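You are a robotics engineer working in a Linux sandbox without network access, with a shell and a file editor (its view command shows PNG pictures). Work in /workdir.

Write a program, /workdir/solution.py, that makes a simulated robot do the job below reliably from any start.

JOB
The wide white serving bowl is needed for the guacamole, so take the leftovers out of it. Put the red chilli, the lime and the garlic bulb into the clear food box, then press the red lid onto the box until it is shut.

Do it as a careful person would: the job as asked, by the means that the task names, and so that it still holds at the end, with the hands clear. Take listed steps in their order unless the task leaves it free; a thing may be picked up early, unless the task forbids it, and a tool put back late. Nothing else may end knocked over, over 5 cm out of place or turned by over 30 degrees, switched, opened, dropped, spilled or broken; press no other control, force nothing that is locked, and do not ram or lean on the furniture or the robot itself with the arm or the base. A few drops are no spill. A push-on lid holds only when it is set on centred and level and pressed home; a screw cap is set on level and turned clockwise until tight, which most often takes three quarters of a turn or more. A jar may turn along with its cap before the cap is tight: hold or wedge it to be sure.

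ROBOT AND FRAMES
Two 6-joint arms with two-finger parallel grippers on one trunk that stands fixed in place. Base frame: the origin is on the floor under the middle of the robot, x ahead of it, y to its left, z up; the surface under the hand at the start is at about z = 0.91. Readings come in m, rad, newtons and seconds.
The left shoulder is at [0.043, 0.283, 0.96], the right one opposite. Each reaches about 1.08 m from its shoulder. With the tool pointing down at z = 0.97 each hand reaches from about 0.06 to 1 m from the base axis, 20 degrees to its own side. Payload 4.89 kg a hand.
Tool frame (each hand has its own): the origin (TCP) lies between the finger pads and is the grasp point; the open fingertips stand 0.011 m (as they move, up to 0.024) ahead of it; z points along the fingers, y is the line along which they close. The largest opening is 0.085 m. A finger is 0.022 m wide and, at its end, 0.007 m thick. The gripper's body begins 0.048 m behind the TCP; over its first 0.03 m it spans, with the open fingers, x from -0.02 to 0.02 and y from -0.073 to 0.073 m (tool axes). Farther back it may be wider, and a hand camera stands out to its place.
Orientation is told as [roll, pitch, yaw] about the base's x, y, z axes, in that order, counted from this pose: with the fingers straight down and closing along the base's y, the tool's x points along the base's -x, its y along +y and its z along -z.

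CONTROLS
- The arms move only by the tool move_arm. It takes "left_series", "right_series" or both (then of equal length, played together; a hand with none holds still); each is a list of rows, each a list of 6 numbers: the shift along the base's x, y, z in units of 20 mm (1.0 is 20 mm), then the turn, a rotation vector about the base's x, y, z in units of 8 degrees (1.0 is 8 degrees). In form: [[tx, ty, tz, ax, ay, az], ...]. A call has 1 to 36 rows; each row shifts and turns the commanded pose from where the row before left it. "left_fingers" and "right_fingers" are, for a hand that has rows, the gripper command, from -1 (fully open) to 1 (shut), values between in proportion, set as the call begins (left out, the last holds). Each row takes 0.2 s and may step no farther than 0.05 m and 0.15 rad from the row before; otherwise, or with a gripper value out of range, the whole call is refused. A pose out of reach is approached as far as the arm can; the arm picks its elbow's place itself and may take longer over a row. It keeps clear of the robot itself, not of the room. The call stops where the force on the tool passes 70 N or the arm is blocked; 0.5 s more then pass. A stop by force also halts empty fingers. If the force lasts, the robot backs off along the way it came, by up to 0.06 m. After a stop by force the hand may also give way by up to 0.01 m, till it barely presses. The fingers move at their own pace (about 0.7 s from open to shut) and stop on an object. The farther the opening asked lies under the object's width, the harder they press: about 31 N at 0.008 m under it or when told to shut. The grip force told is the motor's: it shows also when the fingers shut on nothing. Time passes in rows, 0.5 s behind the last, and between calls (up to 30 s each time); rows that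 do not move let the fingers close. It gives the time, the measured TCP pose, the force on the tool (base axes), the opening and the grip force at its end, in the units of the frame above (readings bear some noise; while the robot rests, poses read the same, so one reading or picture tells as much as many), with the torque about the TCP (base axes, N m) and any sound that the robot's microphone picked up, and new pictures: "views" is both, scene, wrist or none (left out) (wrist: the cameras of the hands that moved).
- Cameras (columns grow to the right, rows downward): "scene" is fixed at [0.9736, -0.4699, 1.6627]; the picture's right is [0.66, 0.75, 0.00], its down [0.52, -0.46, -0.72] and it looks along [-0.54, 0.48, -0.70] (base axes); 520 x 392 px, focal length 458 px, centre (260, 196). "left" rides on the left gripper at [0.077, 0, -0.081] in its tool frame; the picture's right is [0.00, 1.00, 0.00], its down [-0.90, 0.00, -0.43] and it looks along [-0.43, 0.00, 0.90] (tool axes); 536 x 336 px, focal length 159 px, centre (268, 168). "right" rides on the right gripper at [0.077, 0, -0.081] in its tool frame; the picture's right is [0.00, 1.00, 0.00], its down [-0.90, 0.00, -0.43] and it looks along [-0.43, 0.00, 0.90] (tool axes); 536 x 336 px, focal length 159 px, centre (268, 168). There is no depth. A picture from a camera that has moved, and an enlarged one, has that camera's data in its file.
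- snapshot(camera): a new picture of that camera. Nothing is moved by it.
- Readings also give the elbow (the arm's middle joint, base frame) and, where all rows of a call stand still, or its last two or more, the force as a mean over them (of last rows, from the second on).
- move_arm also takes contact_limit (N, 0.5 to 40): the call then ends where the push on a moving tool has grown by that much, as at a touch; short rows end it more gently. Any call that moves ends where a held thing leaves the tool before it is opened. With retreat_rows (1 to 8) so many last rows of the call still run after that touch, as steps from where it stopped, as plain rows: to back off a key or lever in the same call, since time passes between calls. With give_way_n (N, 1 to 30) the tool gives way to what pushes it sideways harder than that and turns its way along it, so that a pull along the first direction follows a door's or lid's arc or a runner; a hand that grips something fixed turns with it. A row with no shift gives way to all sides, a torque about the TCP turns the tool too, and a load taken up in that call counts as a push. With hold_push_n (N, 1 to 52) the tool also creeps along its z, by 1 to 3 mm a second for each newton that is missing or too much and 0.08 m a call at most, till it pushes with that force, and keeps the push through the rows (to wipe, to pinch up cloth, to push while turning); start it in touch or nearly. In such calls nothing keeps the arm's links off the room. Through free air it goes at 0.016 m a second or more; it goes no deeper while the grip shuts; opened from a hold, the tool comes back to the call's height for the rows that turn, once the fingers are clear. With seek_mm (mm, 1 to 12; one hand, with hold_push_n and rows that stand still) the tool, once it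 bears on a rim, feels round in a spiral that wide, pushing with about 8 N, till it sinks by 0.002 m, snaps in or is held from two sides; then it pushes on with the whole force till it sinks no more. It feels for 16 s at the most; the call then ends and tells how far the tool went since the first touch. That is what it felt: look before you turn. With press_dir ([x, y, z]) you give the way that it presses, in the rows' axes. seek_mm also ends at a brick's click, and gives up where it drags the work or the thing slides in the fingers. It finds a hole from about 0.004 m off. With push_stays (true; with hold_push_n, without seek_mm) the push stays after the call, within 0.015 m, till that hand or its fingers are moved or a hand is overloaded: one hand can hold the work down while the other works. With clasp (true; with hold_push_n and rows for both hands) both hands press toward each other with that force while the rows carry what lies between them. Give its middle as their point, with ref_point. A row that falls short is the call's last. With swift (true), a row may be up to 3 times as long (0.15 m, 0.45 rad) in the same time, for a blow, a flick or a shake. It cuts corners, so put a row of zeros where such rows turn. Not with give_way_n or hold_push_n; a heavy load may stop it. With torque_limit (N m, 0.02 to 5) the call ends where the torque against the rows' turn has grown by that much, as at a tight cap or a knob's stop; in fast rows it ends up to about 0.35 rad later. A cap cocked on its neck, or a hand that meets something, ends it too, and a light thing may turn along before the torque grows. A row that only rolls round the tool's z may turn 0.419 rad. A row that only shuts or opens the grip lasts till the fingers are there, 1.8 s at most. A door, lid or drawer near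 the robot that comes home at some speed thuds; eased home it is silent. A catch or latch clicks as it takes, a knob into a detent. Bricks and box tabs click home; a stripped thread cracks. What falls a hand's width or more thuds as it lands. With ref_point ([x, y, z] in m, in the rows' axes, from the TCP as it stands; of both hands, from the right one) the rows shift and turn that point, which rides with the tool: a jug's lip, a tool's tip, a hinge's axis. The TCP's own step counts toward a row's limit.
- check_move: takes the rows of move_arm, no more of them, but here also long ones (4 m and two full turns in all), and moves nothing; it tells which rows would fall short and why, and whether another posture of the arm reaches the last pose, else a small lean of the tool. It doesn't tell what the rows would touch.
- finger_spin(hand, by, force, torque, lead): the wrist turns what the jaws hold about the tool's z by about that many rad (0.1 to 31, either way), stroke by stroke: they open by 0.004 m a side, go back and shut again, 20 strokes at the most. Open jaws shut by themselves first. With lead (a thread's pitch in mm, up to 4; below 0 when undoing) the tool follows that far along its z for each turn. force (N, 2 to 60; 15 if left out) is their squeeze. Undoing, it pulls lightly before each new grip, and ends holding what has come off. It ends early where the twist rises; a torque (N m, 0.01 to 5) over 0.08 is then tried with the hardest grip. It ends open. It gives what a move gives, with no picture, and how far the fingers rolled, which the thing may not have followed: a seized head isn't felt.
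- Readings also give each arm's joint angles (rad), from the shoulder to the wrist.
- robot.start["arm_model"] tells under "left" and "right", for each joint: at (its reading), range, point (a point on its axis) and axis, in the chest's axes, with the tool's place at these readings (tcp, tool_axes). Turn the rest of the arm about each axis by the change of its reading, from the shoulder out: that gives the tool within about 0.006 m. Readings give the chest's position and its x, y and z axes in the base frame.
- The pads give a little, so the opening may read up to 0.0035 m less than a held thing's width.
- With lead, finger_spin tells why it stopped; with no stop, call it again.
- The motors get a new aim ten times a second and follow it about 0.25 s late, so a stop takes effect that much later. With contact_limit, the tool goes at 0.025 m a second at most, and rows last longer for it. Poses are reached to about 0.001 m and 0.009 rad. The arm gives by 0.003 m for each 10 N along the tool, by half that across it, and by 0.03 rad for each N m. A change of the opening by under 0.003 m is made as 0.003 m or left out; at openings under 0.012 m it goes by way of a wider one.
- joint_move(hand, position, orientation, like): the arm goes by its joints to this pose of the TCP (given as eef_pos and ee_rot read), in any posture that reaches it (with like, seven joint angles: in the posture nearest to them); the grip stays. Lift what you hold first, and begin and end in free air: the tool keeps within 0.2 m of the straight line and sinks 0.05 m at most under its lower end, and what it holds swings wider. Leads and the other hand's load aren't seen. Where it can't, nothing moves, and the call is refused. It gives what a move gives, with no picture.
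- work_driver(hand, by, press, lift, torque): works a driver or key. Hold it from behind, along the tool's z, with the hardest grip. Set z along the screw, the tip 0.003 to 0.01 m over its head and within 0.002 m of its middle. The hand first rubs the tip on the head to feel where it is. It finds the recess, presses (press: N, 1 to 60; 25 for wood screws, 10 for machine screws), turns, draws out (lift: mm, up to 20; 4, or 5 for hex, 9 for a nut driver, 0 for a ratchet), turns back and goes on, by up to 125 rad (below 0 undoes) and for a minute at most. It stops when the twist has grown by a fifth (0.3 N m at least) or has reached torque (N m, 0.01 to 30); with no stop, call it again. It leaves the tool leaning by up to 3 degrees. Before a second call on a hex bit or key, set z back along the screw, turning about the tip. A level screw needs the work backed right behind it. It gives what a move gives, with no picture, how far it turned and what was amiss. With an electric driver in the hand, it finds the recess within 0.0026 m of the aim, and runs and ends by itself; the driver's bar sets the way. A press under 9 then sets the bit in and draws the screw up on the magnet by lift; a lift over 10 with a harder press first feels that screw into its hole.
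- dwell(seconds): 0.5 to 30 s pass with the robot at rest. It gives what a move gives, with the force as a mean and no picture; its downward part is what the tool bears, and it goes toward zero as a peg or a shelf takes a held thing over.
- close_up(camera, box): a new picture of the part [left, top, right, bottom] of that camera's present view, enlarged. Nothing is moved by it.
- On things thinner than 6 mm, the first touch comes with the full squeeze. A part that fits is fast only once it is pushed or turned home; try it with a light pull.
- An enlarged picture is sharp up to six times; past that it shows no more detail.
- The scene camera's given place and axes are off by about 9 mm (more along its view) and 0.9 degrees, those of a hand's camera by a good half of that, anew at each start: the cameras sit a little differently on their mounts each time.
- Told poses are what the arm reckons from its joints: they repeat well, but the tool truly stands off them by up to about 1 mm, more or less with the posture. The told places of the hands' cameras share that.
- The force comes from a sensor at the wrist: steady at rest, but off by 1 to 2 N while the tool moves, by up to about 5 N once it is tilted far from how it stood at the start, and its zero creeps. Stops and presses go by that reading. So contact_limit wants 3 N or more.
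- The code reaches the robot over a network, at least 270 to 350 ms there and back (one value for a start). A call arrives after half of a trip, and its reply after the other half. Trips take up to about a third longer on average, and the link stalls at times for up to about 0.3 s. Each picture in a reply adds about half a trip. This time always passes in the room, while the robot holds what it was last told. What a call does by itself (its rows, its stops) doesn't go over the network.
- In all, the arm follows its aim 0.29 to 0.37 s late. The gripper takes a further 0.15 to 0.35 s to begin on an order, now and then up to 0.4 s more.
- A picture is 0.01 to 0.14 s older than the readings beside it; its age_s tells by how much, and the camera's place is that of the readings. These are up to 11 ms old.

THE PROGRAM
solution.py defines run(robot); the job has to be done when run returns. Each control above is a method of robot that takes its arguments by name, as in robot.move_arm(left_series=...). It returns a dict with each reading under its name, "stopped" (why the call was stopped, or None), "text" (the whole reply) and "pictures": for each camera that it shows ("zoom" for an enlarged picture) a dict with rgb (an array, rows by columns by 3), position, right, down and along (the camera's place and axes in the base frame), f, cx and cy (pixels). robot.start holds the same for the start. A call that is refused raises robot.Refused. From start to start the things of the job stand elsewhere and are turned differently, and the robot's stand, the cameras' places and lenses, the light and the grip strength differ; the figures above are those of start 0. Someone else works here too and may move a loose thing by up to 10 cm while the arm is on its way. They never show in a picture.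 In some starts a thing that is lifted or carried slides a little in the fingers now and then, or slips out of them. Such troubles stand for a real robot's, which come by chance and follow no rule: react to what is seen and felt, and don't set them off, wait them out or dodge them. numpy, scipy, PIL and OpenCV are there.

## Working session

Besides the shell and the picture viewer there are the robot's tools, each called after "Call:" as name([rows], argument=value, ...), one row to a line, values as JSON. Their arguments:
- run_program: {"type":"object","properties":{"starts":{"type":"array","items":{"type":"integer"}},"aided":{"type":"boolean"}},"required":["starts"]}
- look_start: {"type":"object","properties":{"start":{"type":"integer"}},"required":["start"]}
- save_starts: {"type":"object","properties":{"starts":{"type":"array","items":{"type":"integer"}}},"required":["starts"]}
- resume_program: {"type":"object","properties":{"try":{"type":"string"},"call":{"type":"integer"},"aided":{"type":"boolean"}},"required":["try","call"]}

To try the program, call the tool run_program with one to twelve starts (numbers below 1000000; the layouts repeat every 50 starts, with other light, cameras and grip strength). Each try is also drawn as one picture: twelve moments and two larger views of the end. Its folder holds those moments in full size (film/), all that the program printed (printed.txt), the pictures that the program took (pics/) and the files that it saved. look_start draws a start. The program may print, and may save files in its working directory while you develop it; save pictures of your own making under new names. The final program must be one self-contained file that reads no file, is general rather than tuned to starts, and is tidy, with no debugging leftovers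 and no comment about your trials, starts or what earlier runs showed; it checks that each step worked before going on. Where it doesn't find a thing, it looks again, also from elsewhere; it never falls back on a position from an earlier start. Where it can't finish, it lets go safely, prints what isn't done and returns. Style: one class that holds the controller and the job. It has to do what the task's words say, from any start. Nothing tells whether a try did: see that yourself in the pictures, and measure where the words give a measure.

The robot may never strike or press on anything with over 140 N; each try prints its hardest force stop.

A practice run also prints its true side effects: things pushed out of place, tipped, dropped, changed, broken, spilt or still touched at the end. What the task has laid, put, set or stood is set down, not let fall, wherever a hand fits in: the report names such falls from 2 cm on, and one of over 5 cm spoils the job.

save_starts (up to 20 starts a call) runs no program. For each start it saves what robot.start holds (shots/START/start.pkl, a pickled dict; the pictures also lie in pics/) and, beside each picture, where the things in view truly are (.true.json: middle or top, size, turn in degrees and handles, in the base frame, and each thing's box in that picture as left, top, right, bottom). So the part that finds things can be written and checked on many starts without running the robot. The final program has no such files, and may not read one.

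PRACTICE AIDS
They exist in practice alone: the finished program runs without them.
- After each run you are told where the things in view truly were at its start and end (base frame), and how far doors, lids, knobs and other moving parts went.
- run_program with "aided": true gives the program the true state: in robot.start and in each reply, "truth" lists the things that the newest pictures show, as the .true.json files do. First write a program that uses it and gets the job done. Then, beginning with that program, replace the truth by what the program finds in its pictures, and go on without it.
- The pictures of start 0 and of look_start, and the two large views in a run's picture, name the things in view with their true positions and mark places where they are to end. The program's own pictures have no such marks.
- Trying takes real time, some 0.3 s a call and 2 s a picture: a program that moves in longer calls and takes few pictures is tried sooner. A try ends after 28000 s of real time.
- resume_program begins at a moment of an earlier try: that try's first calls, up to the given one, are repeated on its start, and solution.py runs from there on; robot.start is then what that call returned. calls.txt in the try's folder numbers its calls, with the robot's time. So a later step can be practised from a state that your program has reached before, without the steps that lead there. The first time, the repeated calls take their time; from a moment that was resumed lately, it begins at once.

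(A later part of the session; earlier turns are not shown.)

```bash
cd /workdir && wc -l main.py && sed -n 1,420p main.py
```

```text
1344 main.py
"""Moves a chilli, a lime and a garlic bulb from a bowl into a clear box and presses its lid on.

Lengths are in metres and angles in radians; places are in the robot's base frame.
"""
from itertools import combinations, product
from types import SimpleNamespace as Record

import cv2
import numpy as np
from scipy.ndimage import binary_fill_holes
from scipy.optimize import least_squares
from scipy.spatial.transform import Rotation

UP = np.array([0.0, 0.0, 1.0])
COUNTER = 0.91
WORK_AREA = (0.30, 1.00, -0.62, 0.58)

# The robot.
SIDE = {"left": 1, "right": -1}
TOOL_DOWN = np.diag([-1.0, 1.0, -1.0])
ROW_SHIFT, ROW_TURN, MAX_ROWS = 0.02, np.radians(8), 36
ARM_SPAN, WRIST_ASIDE, WRIST_LINK, TOOL_LENGTH = 0.803, 0.134, 0.1, 0.242
MAX_OPENING = 0.085
TIP_AHEAD = ([0, 0.017, 0.034, 0.051, 0.068, 0.085], [0.0246, 0.0249, 0.0237, 0.0212, 0.0176, 0.0119])
FINGER_THICKNESS = ([0, 0.003, 0.007, 0.03, 0.046, 0.062], [0.0075, 0.0075, 0.013, 0.018, 0.031, 0.037])
CAMERA_ON_TOOL = np.array([0.077, 0.0, -0.081])
CLEAR_SIGHT = CAMERA_ON_TOOL - (0.02, 0, 0)
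FINGER_HALF_WIDTH = 0.011

# Things with a rounded rectangle for an outline: its half length, half width and corner radius,
# the height of the thing's origin, and the (inset, height) of the edges that form its silhouette.
SHAPES = {
    "box": Record(outline=(0.081, 0.045, 0.025), z=COUNTER + 0.058, levels=[(0, 0)]),
    "bowl": Record(outline=(0.1255, 0.1255, 0.1255), z=COUNTER + 0.0995, levels=[(0, 0)]),
    "lid": Record(outline=(0.0848, 0.0488, 0.030), z=COUNTER, levels=[(0, 0), (0, 0.013), (0.001, 0.0155), (0.003, 0.017)]),
}
# The inside of each vessel from floor to rim, as (distance outward from its outline, height).
INSIDES = {
    "box": np.array([(-0.045, 0.004), (-0.013, 0.004), (-0.0058, 0.061)]) + (0, COUNTER),
    "bowl": np.array([(-0.1255, 0.0077), (-0.0755, 0.0077), (-0.0665, 0.0125), (-0.0575, 0.019), (-0.0475, 0.029),
                      (-0.0275, 0.053), (-0.0175, 0.068), (-0.0045, 0.1)]) + (0, COUNTER),
}
BOX_FLOOR, BOX_RIM, BOWL_RIM = INSIDES["box"][0, 1], INSIDES["box"][-1, 1], INSIDES["bowl"][-1, 1]
LID_PANEL, LID_GRIP, LID_RIM_WIDTH, LID_OPENING, LID_FORCE = 0.013, 0.0432, 0.012, 0.024, 38
LID_SHUT = BOX_RIM - 0.010

# Each food is a chain of balls: (place along its axis, bow to the side, radius). The chilli's stem is at the high end.
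CHILLI = np.array([(-0.06, -0.008, 0.0012), (-0.042, -0.001, 0.0033), (-0.026, 0.0032, 0.0048), (-0.008, 0.006, 0.0065),
                   (0.014, 0.0043, 0.0081), (0.028, 0.0015, 0.0078), (0.036, -0.0015, 0.0085), (0.048, -0.001, 0.002), (0.06, -0.001, 0.0015)])
FOODS = {
    "chilli": np.column_stack([np.interp(np.linspace(-0.06, 0.06, 31), CHILLI[:, 0], column) for column in CHILLI.T]),
    "lime": np.array([(-0.008, 0, 0.0208), (-0.004, 0, 0.0232), (0, 0, 0.024), (0.004, 0, 0.0232), (0.008, 0, 0.0208)]),
    "garlic bulb": np.array([(0, 0, 0.026)]),
}
RADIUS = {name: chain[:, 2].max() for name, chain in FOODS.items()}
HALF_LENGTH = {name: chain[-1, 0] + chain[-1, 2] for name, chain in FOODS.items()}
CHILLI_RED_END, CHILLI_FLATNESS, GARLIC_NECK = 0.03, 0.36, 0.003
FOOD_PIXEL = 0.0007
APPROACH, GRASP_ROOM, RELEASE_GAP = 0.1, 0.005, 0.009
# The openings asked in turn, counted from a food's width, and the grip force that is enough to carry it.
# Each lies clearly above or under the width, since the gripper does not hold a bare touch steadily.
SQUEEZES = {"chilli": ((0.003, -0.0038, -0.007), 5), "lime": ((0.002, -0.0075, -0.011), 7), "garlic bulb": ((0.006, -0.002, -0.006, -0.01), 10)}
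# How far from the box's middle a food lies when it is against a side (chilli) or an end (lime).
TUCKED = {"chilli": 0.024, "lime": 0.037}

# Poses (x, y to the hand's own side, height over the counter, yaw) from which the cameras are calibrated, and spare ones.
LOOKOUTS = (((0.56, 0.24, 0.26, -1.4), (0.52, 0.20, 0.19, 0), (0.56, 0.24, 0.21, 1.4)),
            ((0.50, 0.34, 0.22, 0.7), (0.60, 0.30, 0.24, -0.7), (0.48, 0.24, 0.17, -1.6)))


class LeftoverPacker:
    """Controller, perception and job."""

    def __init__(self, robot):
        self.robot = robot
        self.reading = robot.start
        self.heard = ""
        self.aim = {hand: self.pose(hand) for hand in SIDE}
        chest = np.array(robot.start["chest position"])
        self.base = {hand: chest + robot.start["arm_model"][hand]["point"][0] for hand in SIDE}
        self.mount = {camera: np.zeros(6) for camera in SIDE}
        self.camera_axes = {hand: self.pose(hand)[1].T @ self.view(hand, robot.start["pictures"][hand]).axes for hand in SIDE}
        self.tone = {}
        self.things = {}
        self.foods = {}
        self.held = None
        self.undone = [*FOODS, "lid"]

    # ------------------------------------------------------------------ geometry

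    @staticmethod
    def turn(vector):
        return Rotation.from_rotvec(vector).as_matrix()

    @staticmethod
    def turn_between(start, end):
        return Rotation.from_matrix(end @ start.T).as_rotvec()

    def apart(self, first, second):
        """The distance between two poses, with the turn counted at a lever of a hand's breadth."""
        return np.linalg.norm(first[0] - second[0]) + 0.08 * np.linalg.norm(self.turn_between(first[1], second[1]))

    @staticmethod
    def unit(vectors):
        return vectors / np.maximum(np.linalg.norm(vectors, axis=-1, keepdims=True), 1e-9)

    @staticmethod
    def heading(vector):
        return np.arctan2(vector[1], vector[0])

    def attitude(self, yaw, tilt=(0, 0, 0)):
        """Tool axes: fingers down, turned by yaw, then leaned by a level rotation vector."""
        return self.turn(np.array(tilt, float)) @ self.turn(yaw * UP) @ TOOL_DOWN

    def yaw_and_tilt(self, hand, position, axes):
        """The inverse of attitude, with the yaw counted within the range of the last joint."""
        tilt = self.unit(np.cross(UP, -axes[:, 2])) * np.arccos(np.clip(-axes[2, 2], -1, 1))
        yaw = self.heading((self.turn(-tilt) @ axes @ TOOL_DOWN)[:, 0])
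        middle = self.middle_yaw(hand, position)
        return middle + (yaw - middle + np.pi) % (2 * np.pi) - np.pi, tilt

    def middle_yaw(self, hand, position):
        """The direction in which the arm points when its wrist is over this place."""
        out = position - self.base[hand]
        return self.heading(out) + SIDE[hand] * np.arcsin(min(1, WRIST_ASIDE / np.hypot(out[0], out[1])))

    def reaches(self, hand, position, axes):
        wrist = position - TOOL_LENGTH * axes[:, 2]
        middle = self.middle_yaw(hand, wrist)
        aside = np.array([-np.sin(middle), np.cos(middle), 0])
        forearm_end = wrist + SIDE[hand] * WRIST_ASIDE * aside - WRIST_LINK * self.unit(np.cross(axes[:, 2], aside))
        span = np.linalg.norm(forearm_end - self.base[hand])
        return 0.2 < span < ARM_SPAN and axes[:2, 0] @ [np.cos(middle), np.sin(middle)] < 0.85

    def leaning_pose(self, hand, point, yaw, offset=np.zeros(3)):
        """The most upright pose in reach that puts the tool point `offset` at `point`."""
        middle = self.middle_yaw(hand, point)
        for lean in np.radians(np.arange(0, 41, 4)):
            axes = self.attitude(yaw, lean * np.array([np.sin(middle), -np.cos(middle), 0]))
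            if self.reaches(hand, point - axes @ offset, axes):
                break
        return point - axes @ offset, axes

    @staticmethod
    def outline(half_length, half_width, radius, spacing=0.003):
        """Points round a rounded rectangle and their outward normals."""
        points, normals = [], []
        core = np.array([half_length, half_width]) - radius
        corners = core * [(1, 1), (-1, 1), (-1, -1), (1, -1), (1, 1)]
        for k in range(4):
            count = round(radius * np.pi / 2 / spacing)
            for angle in (k + (np.arange(count) + 0.5) / count) * np.pi / 2:
                normals.append((np.cos(angle), np.sin(angle), 0))
                points.append((*corners[k], 0))
            count = round(np.linalg.norm(corners[k + 1] - corners[k]) / spacing)
            for step in range(count):
                normals.append((-np.sin(k * np.pi / 2), np.cos(k * np.pi / 2), 0))
                points.append((*(corners[k] + (corners[k + 1] - corners[k]) * (step + 0.5) / count), 0))
        return np.array(points) + radius * np.array(normals), np.array(normals)

    def outward(self, name, points, thing=None):
        """How far points lie outside a thing's outline, seen from above."""
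        half_length, half_width, radius = SHAPES[name].outline
        thing = thing or self.things[name]
        over = np.abs(((points - thing.position) @ thing.axes)[..., :2]) - (half_length - radius, half_width - radius)
        return np.linalg.norm(np.maximum(over, 0), axis=-1) + np.minimum(over.max(-1), 0) - radius

    def vessel_at(self, point):
        return next((name for name in INSIDES if name in self.things and self.outward(name, point) < -0.006), None)

    def resting_height(self, name, point):
        """The height of a food's middle when it lies at this place."""
        radius, vessel = RADIUS[name], self.vessel_at(point)
        if vessel != "bowl":
            return radius + (BOX_FLOOR if vessel else COUNTER)
        across = np.linspace(-radius, radius, 21)
        return (np.interp(self.outward("bowl", point) + across, *INSIDES["bowl"].T) + np.sqrt(np.maximum(radius ** 2 - across ** 2, 0))).max()

    @staticmethod
    def balls(name, food):
        return food.centre + FOODS[name][:, :2] @ [food.axis, food.bow], FOODS[name][:, 2]

    @staticmethod
    def carried(food, position, axes):
        """A food's pose, given in a frame, in the base frame."""
        return Record(centre=position + axes @ food.centre, axis=axes @ food.axis, bow=axes @ food.bow)

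    @staticmethod
    def within(food, position, axes):
        """The inverse of carried."""
        return Record(centre=(food.centre - position) @ axes, axis=food.axis @ axes, bow=food.bow @ axes)

    @staticmethod
    def tip_ahead(opening):
        return np.interp(opening, *TIP_AHEAD)

    def hand_points(self, opening):
        """Points on the surface of the fingers, their links, the gripper's body and the camera, in the tool frame."""
        tip, points = self.tip_ahead(opening), []
        for side, x in product((-1, 1), (-1, 0, 1)):
            for back in np.arange(0, 0.063, 0.005):
                points.append((x * 0.009, side * (opening / 2 + np.interp(back, *FINGER_THICKNESS)), tip - back))
            for back, out, half in ((0, 0, 0.011), (0, 0.007, 0.011), (0.015, 0.007, 0.011), (0.03, 0.007, 0.011),
                                    (0.042, 0.012, 0.0195), (0.056, 0.012, 0.0195)):
                points.append((x * half, side * (opening / 2 + out), tip - back))
            points += [(x * 0.01, side * 0.069, -0.07), (x * 0.037, side * 0.025, -0.08)]
            points.append(CAMERA_ON_TOOL + (x * 0.024, side * 0.024, 0.012))
        return np.array(points)

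    def clearance(self, points, vessel, ignore=None):
        """Distance of points from the counter, the vessels and the foods; the work is done inside `vessel`."""
        height = points[..., 2]
        gap = height - COUNTER
        for name, profile in INSIDES.items():
            outward = self.outward(name, points)
            if name == vessel:
                along = self.unit(np.diff(profile, axis=0))
                free = ((height[..., None] - profile[:-1, 1]) * along[:, 0] - (outward[..., None] - profile[:-1, 0]) * along[:, 1]).min(-1)
            else:
                free = outward
            gap = np.minimum(gap, np.maximum(free, height - profile[-1, 1]))
        return np.minimum(gap, self.food_clearance(points, ignore))

    def food_clearance(self, points, ignore):
        gap = np.full(points.shape[:-1], np.inf)
        for name, food in self.foods.items():
            if name != ignore:
                centres, radii = self.balls(name, food)
                for centre, radius in zip(centres[::2], radii[::2]):
                    gap = np.minimum(gap, np.linalg.norm(points - centre, axis=-1) - radius - GARLIC_NECK * (name == "garlic bulb"))
        return gap

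    # ------------------------------------------------------------------ motion

    def pose(self, hand):
        axes = Rotation.from_euler("xyz", self.reading[hand + "_ee_rot"]).as_matrix() @ TOOL_DOWN
        return np.array(self.reading[hand + "_eef_pos"]), axes

    def opening(self, hand):
        return self.reading[hand + "_width"]

    def grip_force(self, hand):
        return self.reading[hand + "_finger_force"]

    def path(self, hand, goals, step):
        """Poses, one for each row, from the commanded pose through the goals."""
        poses = [self.aim[hand]]
        for position, axes in goals:
            start = poses[-1][0]
            yaw0, tilt0 = self.yaw_and_tilt(hand, *poses[-1])
            yaw1, tilt1 = self.yaw_and_tilt(hand, position, axes)
            angle = abs(yaw1 - yaw0) + np.linalg.norm(tilt1 - tilt0)
            count = int(max(np.linalg.norm(position - start) / step, angle / 0.14)) + 1
            for part in np.arange(1, count + 1) / count:
                poses.append((start + part * (position - start), self.attitude(yaw0 + part * (yaw1 - yaw0), tilt0 + part * (tilt1 - tilt0))))
        return poses

    def play(self, paths, **options):
        """Runs the hands along their paths together; tells whether they came to the end."""
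        length = max(len(poses) for poses in paths.values())
        paths = {hand: poses + poses[-1:] * (length - len(poses)) for hand, poses in paths.items()}
        for first in range(0, length - 1, MAX_ROWS):
            parts = {hand: poses[first:first + MAX_ROWS + 1] for hand, poses in paths.items()}
            series = {hand + "_series": [[*((b[0] - a[0]) / ROW_SHIFT).tolist(), *(self.turn_between(a[1], b[1]) / ROW_TURN).tolist()]
                                         for a, b in zip(poses, poses[1:])] for hand, poses in parts.items()}
            self.reading = self.robot.move_arm(**series, **options)
            self.heard += " ".join(line for line in self.reading["text"].splitlines() if line.startswith("heard"))
            arrived = [self.follow_aim(hand, poses) for hand, poses in parts.items()]
            if self.reading["stopped"] or not all(arrived):
                return False
        return True

    def follow_aim(self, hand, poses):
        """Keeps track of the commanded pose, which after a stop lies as far along the path as the tool got."""
        position, axes = self.pose(hand)
        aim = poses[-1]
        if self.reading["stopped"]:
            k = min(range(len(poses) - 1), key=lambda k: np.linalg.norm(poses[k][0] + poses[k + 1][0] - 2 * position))
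            way = self.unit(poses[k + 1][0] - poses[k][0])
            aim = (poses[k][0] + way * (way @ (position - poses[k][0])), poses[k + 1][1])
        near = np.linalg.norm(aim[0] - position) < 0.004 and np.linalg.norm(self.turn_between(aim[1], axes)) < 0.025
        self.aim[hand] = aim if near else (position, axes)
        return near

    def move(self, hand, *goals, step=0.04, opening=None, touch=None):
        """Moves through the goals; with `touch` it ends at a contact of that force. It goes on if a load has only shifted."""
        options = {} if touch is None else {"contact_limit": touch}
        if opening is not None:
            options[hand + "_fingers"] = float(np.clip(1 - 2 * opening / MAX_OPENING, -1, 1))
        for _ in range(3):
            poses = self.path(hand, goals, step)
            if self.play({hand: poses}, **options):
                return True
            if "held thing" not in (self.reading["stopped"] or "") or not self.still_holding():
                break
            goals = poses[1 + np.argmin([self.apart(pose, self.aim[hand]) for pose in poses[:-1]]):]
        return False

    def shift(self, hand, offset, **options):
        return self.move(hand, (self.aim[hand][0] + offset, self.aim[hand][1]), **options)

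    def set_fingers(self, hand, opening):
        self.move(hand, self.aim[hand], opening=opening)

    def trim(self, hand, tolerance):
        """Tries once more for the commanded pose if the measured one is off it."""
        (position, axes), now = self.aim[hand], self.pose(hand)
        if self.apart(now, self.aim[hand]) > tolerance:
            self.aim[hand] = ((now[0] + position) / 2, self.turn(self.turn_between(now[1], axes) / 2) @ now[1])
            self.move(hand, (position, axes))

    def travel(self, hand, position, axes, **options):
        """Goes to a pose by a way on which the hand and its load pass over everything."""
        self.make_room(hand, position)
        goals, height = [], BOWL_RIM + (0.045 if self.held is None else 0.07)
        if np.linalg.norm((position - self.aim[hand][0])[:2]) > 0.03 or np.linalg.norm(self.turn_between(axes, self.aim[hand][1])) > 0.3:
            for place, turned in (self.aim[hand], (position, axes)):
                raised = np.append(place[:2], max(place[2], height))
                upright = self.reaches(hand, raised, turned)
                goals.append((raised, turned) if upright else self.leaning_pose(hand, raised, self.yaw_and_tilt(hand, place, turned)[0]))
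        return self.move(hand, *goals, (position, axes), **options)

    def parking(self, hand):
        return np.array([0.42, SIDE[hand] * 0.56, COUNTER + 0.28]), self.attitude(0)

    def park(self, hand):
        position, axes = self.aim[hand]
        if np.linalg.norm(position - self.parking(hand)[0]) > 0.02:
            raised = np.append(position[:2], max(position[2], BOWL_RIM + 0.07))
            self.move(hand, self.leaning_pose(hand, raised, self.yaw_and_tilt(hand, position, axes)[0]), self.parking(hand), step=0.045)

    def make_room(self, hand, position):
        """Parks the other hand if it stands near where this one is going."""
        other = "left" if hand == "right" else "right"
        if SIDE[other] * (self.aim[other][0][1] - position[1]) < 0.45:
            self.park(other)

    def handiest(self, point, preferred):
        """The preferred hand, unless only the other one can work upright at this place."""
        upright = [hand for hand in SIDE if self.reaches(hand, point, self.attitude(self.middle_yaw(hand, point)))]
        if preferred in upright:
            return preferred
        return upright[0] if upright else min(SIDE, key=lambda hand: np.linalg.norm(point - self.base[hand]))

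    # ------------------------------------------------------------------ cameras

    def view(self, camera, picture, mount=None):
        """A picture with its camera's pose, corrected for the error of the mount."""
        mount = self.mount[camera] if mount is None else mount
        axes = Rotation.from_matrix(np.column_stack([picture["right"], picture["down"], picture["along"]])).as_matrix()
        return Record(camera=camera, rgb=picture["rgb"], f=picture["f"], centre=np.array([picture["cx"], picture["cy"]]),
                      origin=picture["position"] + axes @ mount[:3], axes=axes @ self.turn(mount[3:]))

    @staticmethod
    def project(view, points):
        local = (points - view.origin) @ view.axes
        return view.centre + view.f * local[..., :2] / np.maximum(local[..., 2:], 1e-3)

    def rays(self, view, pixels):
        flat = (pixels - view.centre) / view.f
        return self.unit(np.concatenate([flat, np.ones_like(flat[..., :1])], -1) @ view.axes.T)

    def on_plane(self, view, pixels, height):
        rays = self.rays(view, pixels)
        return view.origin + rays * (height - view.origin[2]) / rays[..., 2:]

    @staticmethod
    def sample(image, pixels):
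        pixels = (pixels - 0.5).astype(np.float32)
        return cv2.remap(image, pixels[..., 0], pixels[..., 1], cv2.INTER_LINEAR)

    @staticmethod
    def grid(area, spacing, height):
        x, y = np.meshgrid(np.arange(*area[:2], spacing), np.arange(*area[2:], spacing), indexing="ij")
        return np.stack([x, y, np.full_like(x, height)], -1)

    @staticmethod
    def colours(rgb, blur):
        """Redness, yellowness and brightness as logarithms, which shade leaves the first two of unchanged."""
        logs = np.log(cv2.GaussianBlur(rgb.astype(np.float32), (0, 0), blur) + 6)
        return logs[..., 0] - logs[..., 1], logs[..., :2].mean(-1) - logs[..., 2], logs.mean(-1)

    def snapshot(self, hand):
        return self.robot.snapshot(camera=hand)["pictures"][hand]

    def close_up(self, hand, point, radius):
        """An enlarged view of what lies within `radius` of a point."""
        whole = self.robot.start["pictures"][hand]
        size = np.array(whole["rgb"].shape[1::-1])
        position, axes = self.pose(hand)
        camera = Record(origin=position + axes @ CAMERA_ON_TOOL, axes=axes @ self.camera_axes[hand], f=whole["f"], centre=size / 2)
        pixels = self.project(camera, point + self.outline(radius, radius, radius, 0.02)[0])
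        low, high = np.clip(pixels.min(0), 0, size), np.clip(pixels.max(0), 0, size)
        half = size / 2 * np.clip(((high - low) / size).max(), 1 / 6, 1)
        middle = np.clip((low + high) / 2, half, size - half)
        if half[0] > 0.42 * size[0]:
            return self.view(hand, self.snapshot(hand))
        reply = self.robot.close_up(camera=hand, box=[*(middle - half).tolist(), *(middle + half).tolist()])
        return self.view(hand, reply["pictures"]["zoom"])

    def look_down(self, hand, point, height, yaw=None, **options):
        """Brings the hand's camera over a point, by the least turn and lean that the arm's reach allows."""
        point = np.append(point[:2], height)
        now = self.yaw_and_tilt(hand, *self.aim[hand])[0]
        middle = self.middle_yaw(hand, point)
        yaws = [np.clip(now, middle - 2.3, middle + 2.3) if yaw is None else yaw, *(middle + np.linspace(-2.3, 2.3, 11))]
        poses = [self.leaning_pose(hand, point, choice, CLEAR_SIGHT) for choice in yaws]
        costs = [abs(choice - yaws[0]) + 8 * np.arccos(min(1, -axes[2, 2])) for choice, (_, axes) in zip(yaws, poses)]
        return self.travel(hand, *poses[int(np.argmin(costs))], **options)

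    def counter_texture(self, view, grid):
        """The fine pattern of the bare counter, seen from straight above, and where it is to be seen."""
        rgb = self.sample(view.rgb.astype(np.float32), self.project(view, grid))
        red, yellow, bright = self.colours(rgb, 1.5)
        tone = self.tone[view.camera]
        bare = (abs(red - tone.red) < 0.09) & (abs(yellow - tone.yellow) < 0.19) & (bright > tone.bright - 0.55)
        bare = cv2.erode(bare.astype(np.float32), np.ones((7, 7)))
        grey = np.log(rgb + 6).mean(-1)
        level = cv2.GaussianBlur(grey * bare, (0, 0), 4) / (cv2.GaussianBlur(bare, (0, 0), 4) + 1e-4)
        return np.clip(cv2.GaussianBlur(grey, (0, 0), 0.8) - level, -0.08, 0.08) * bare, bare
```

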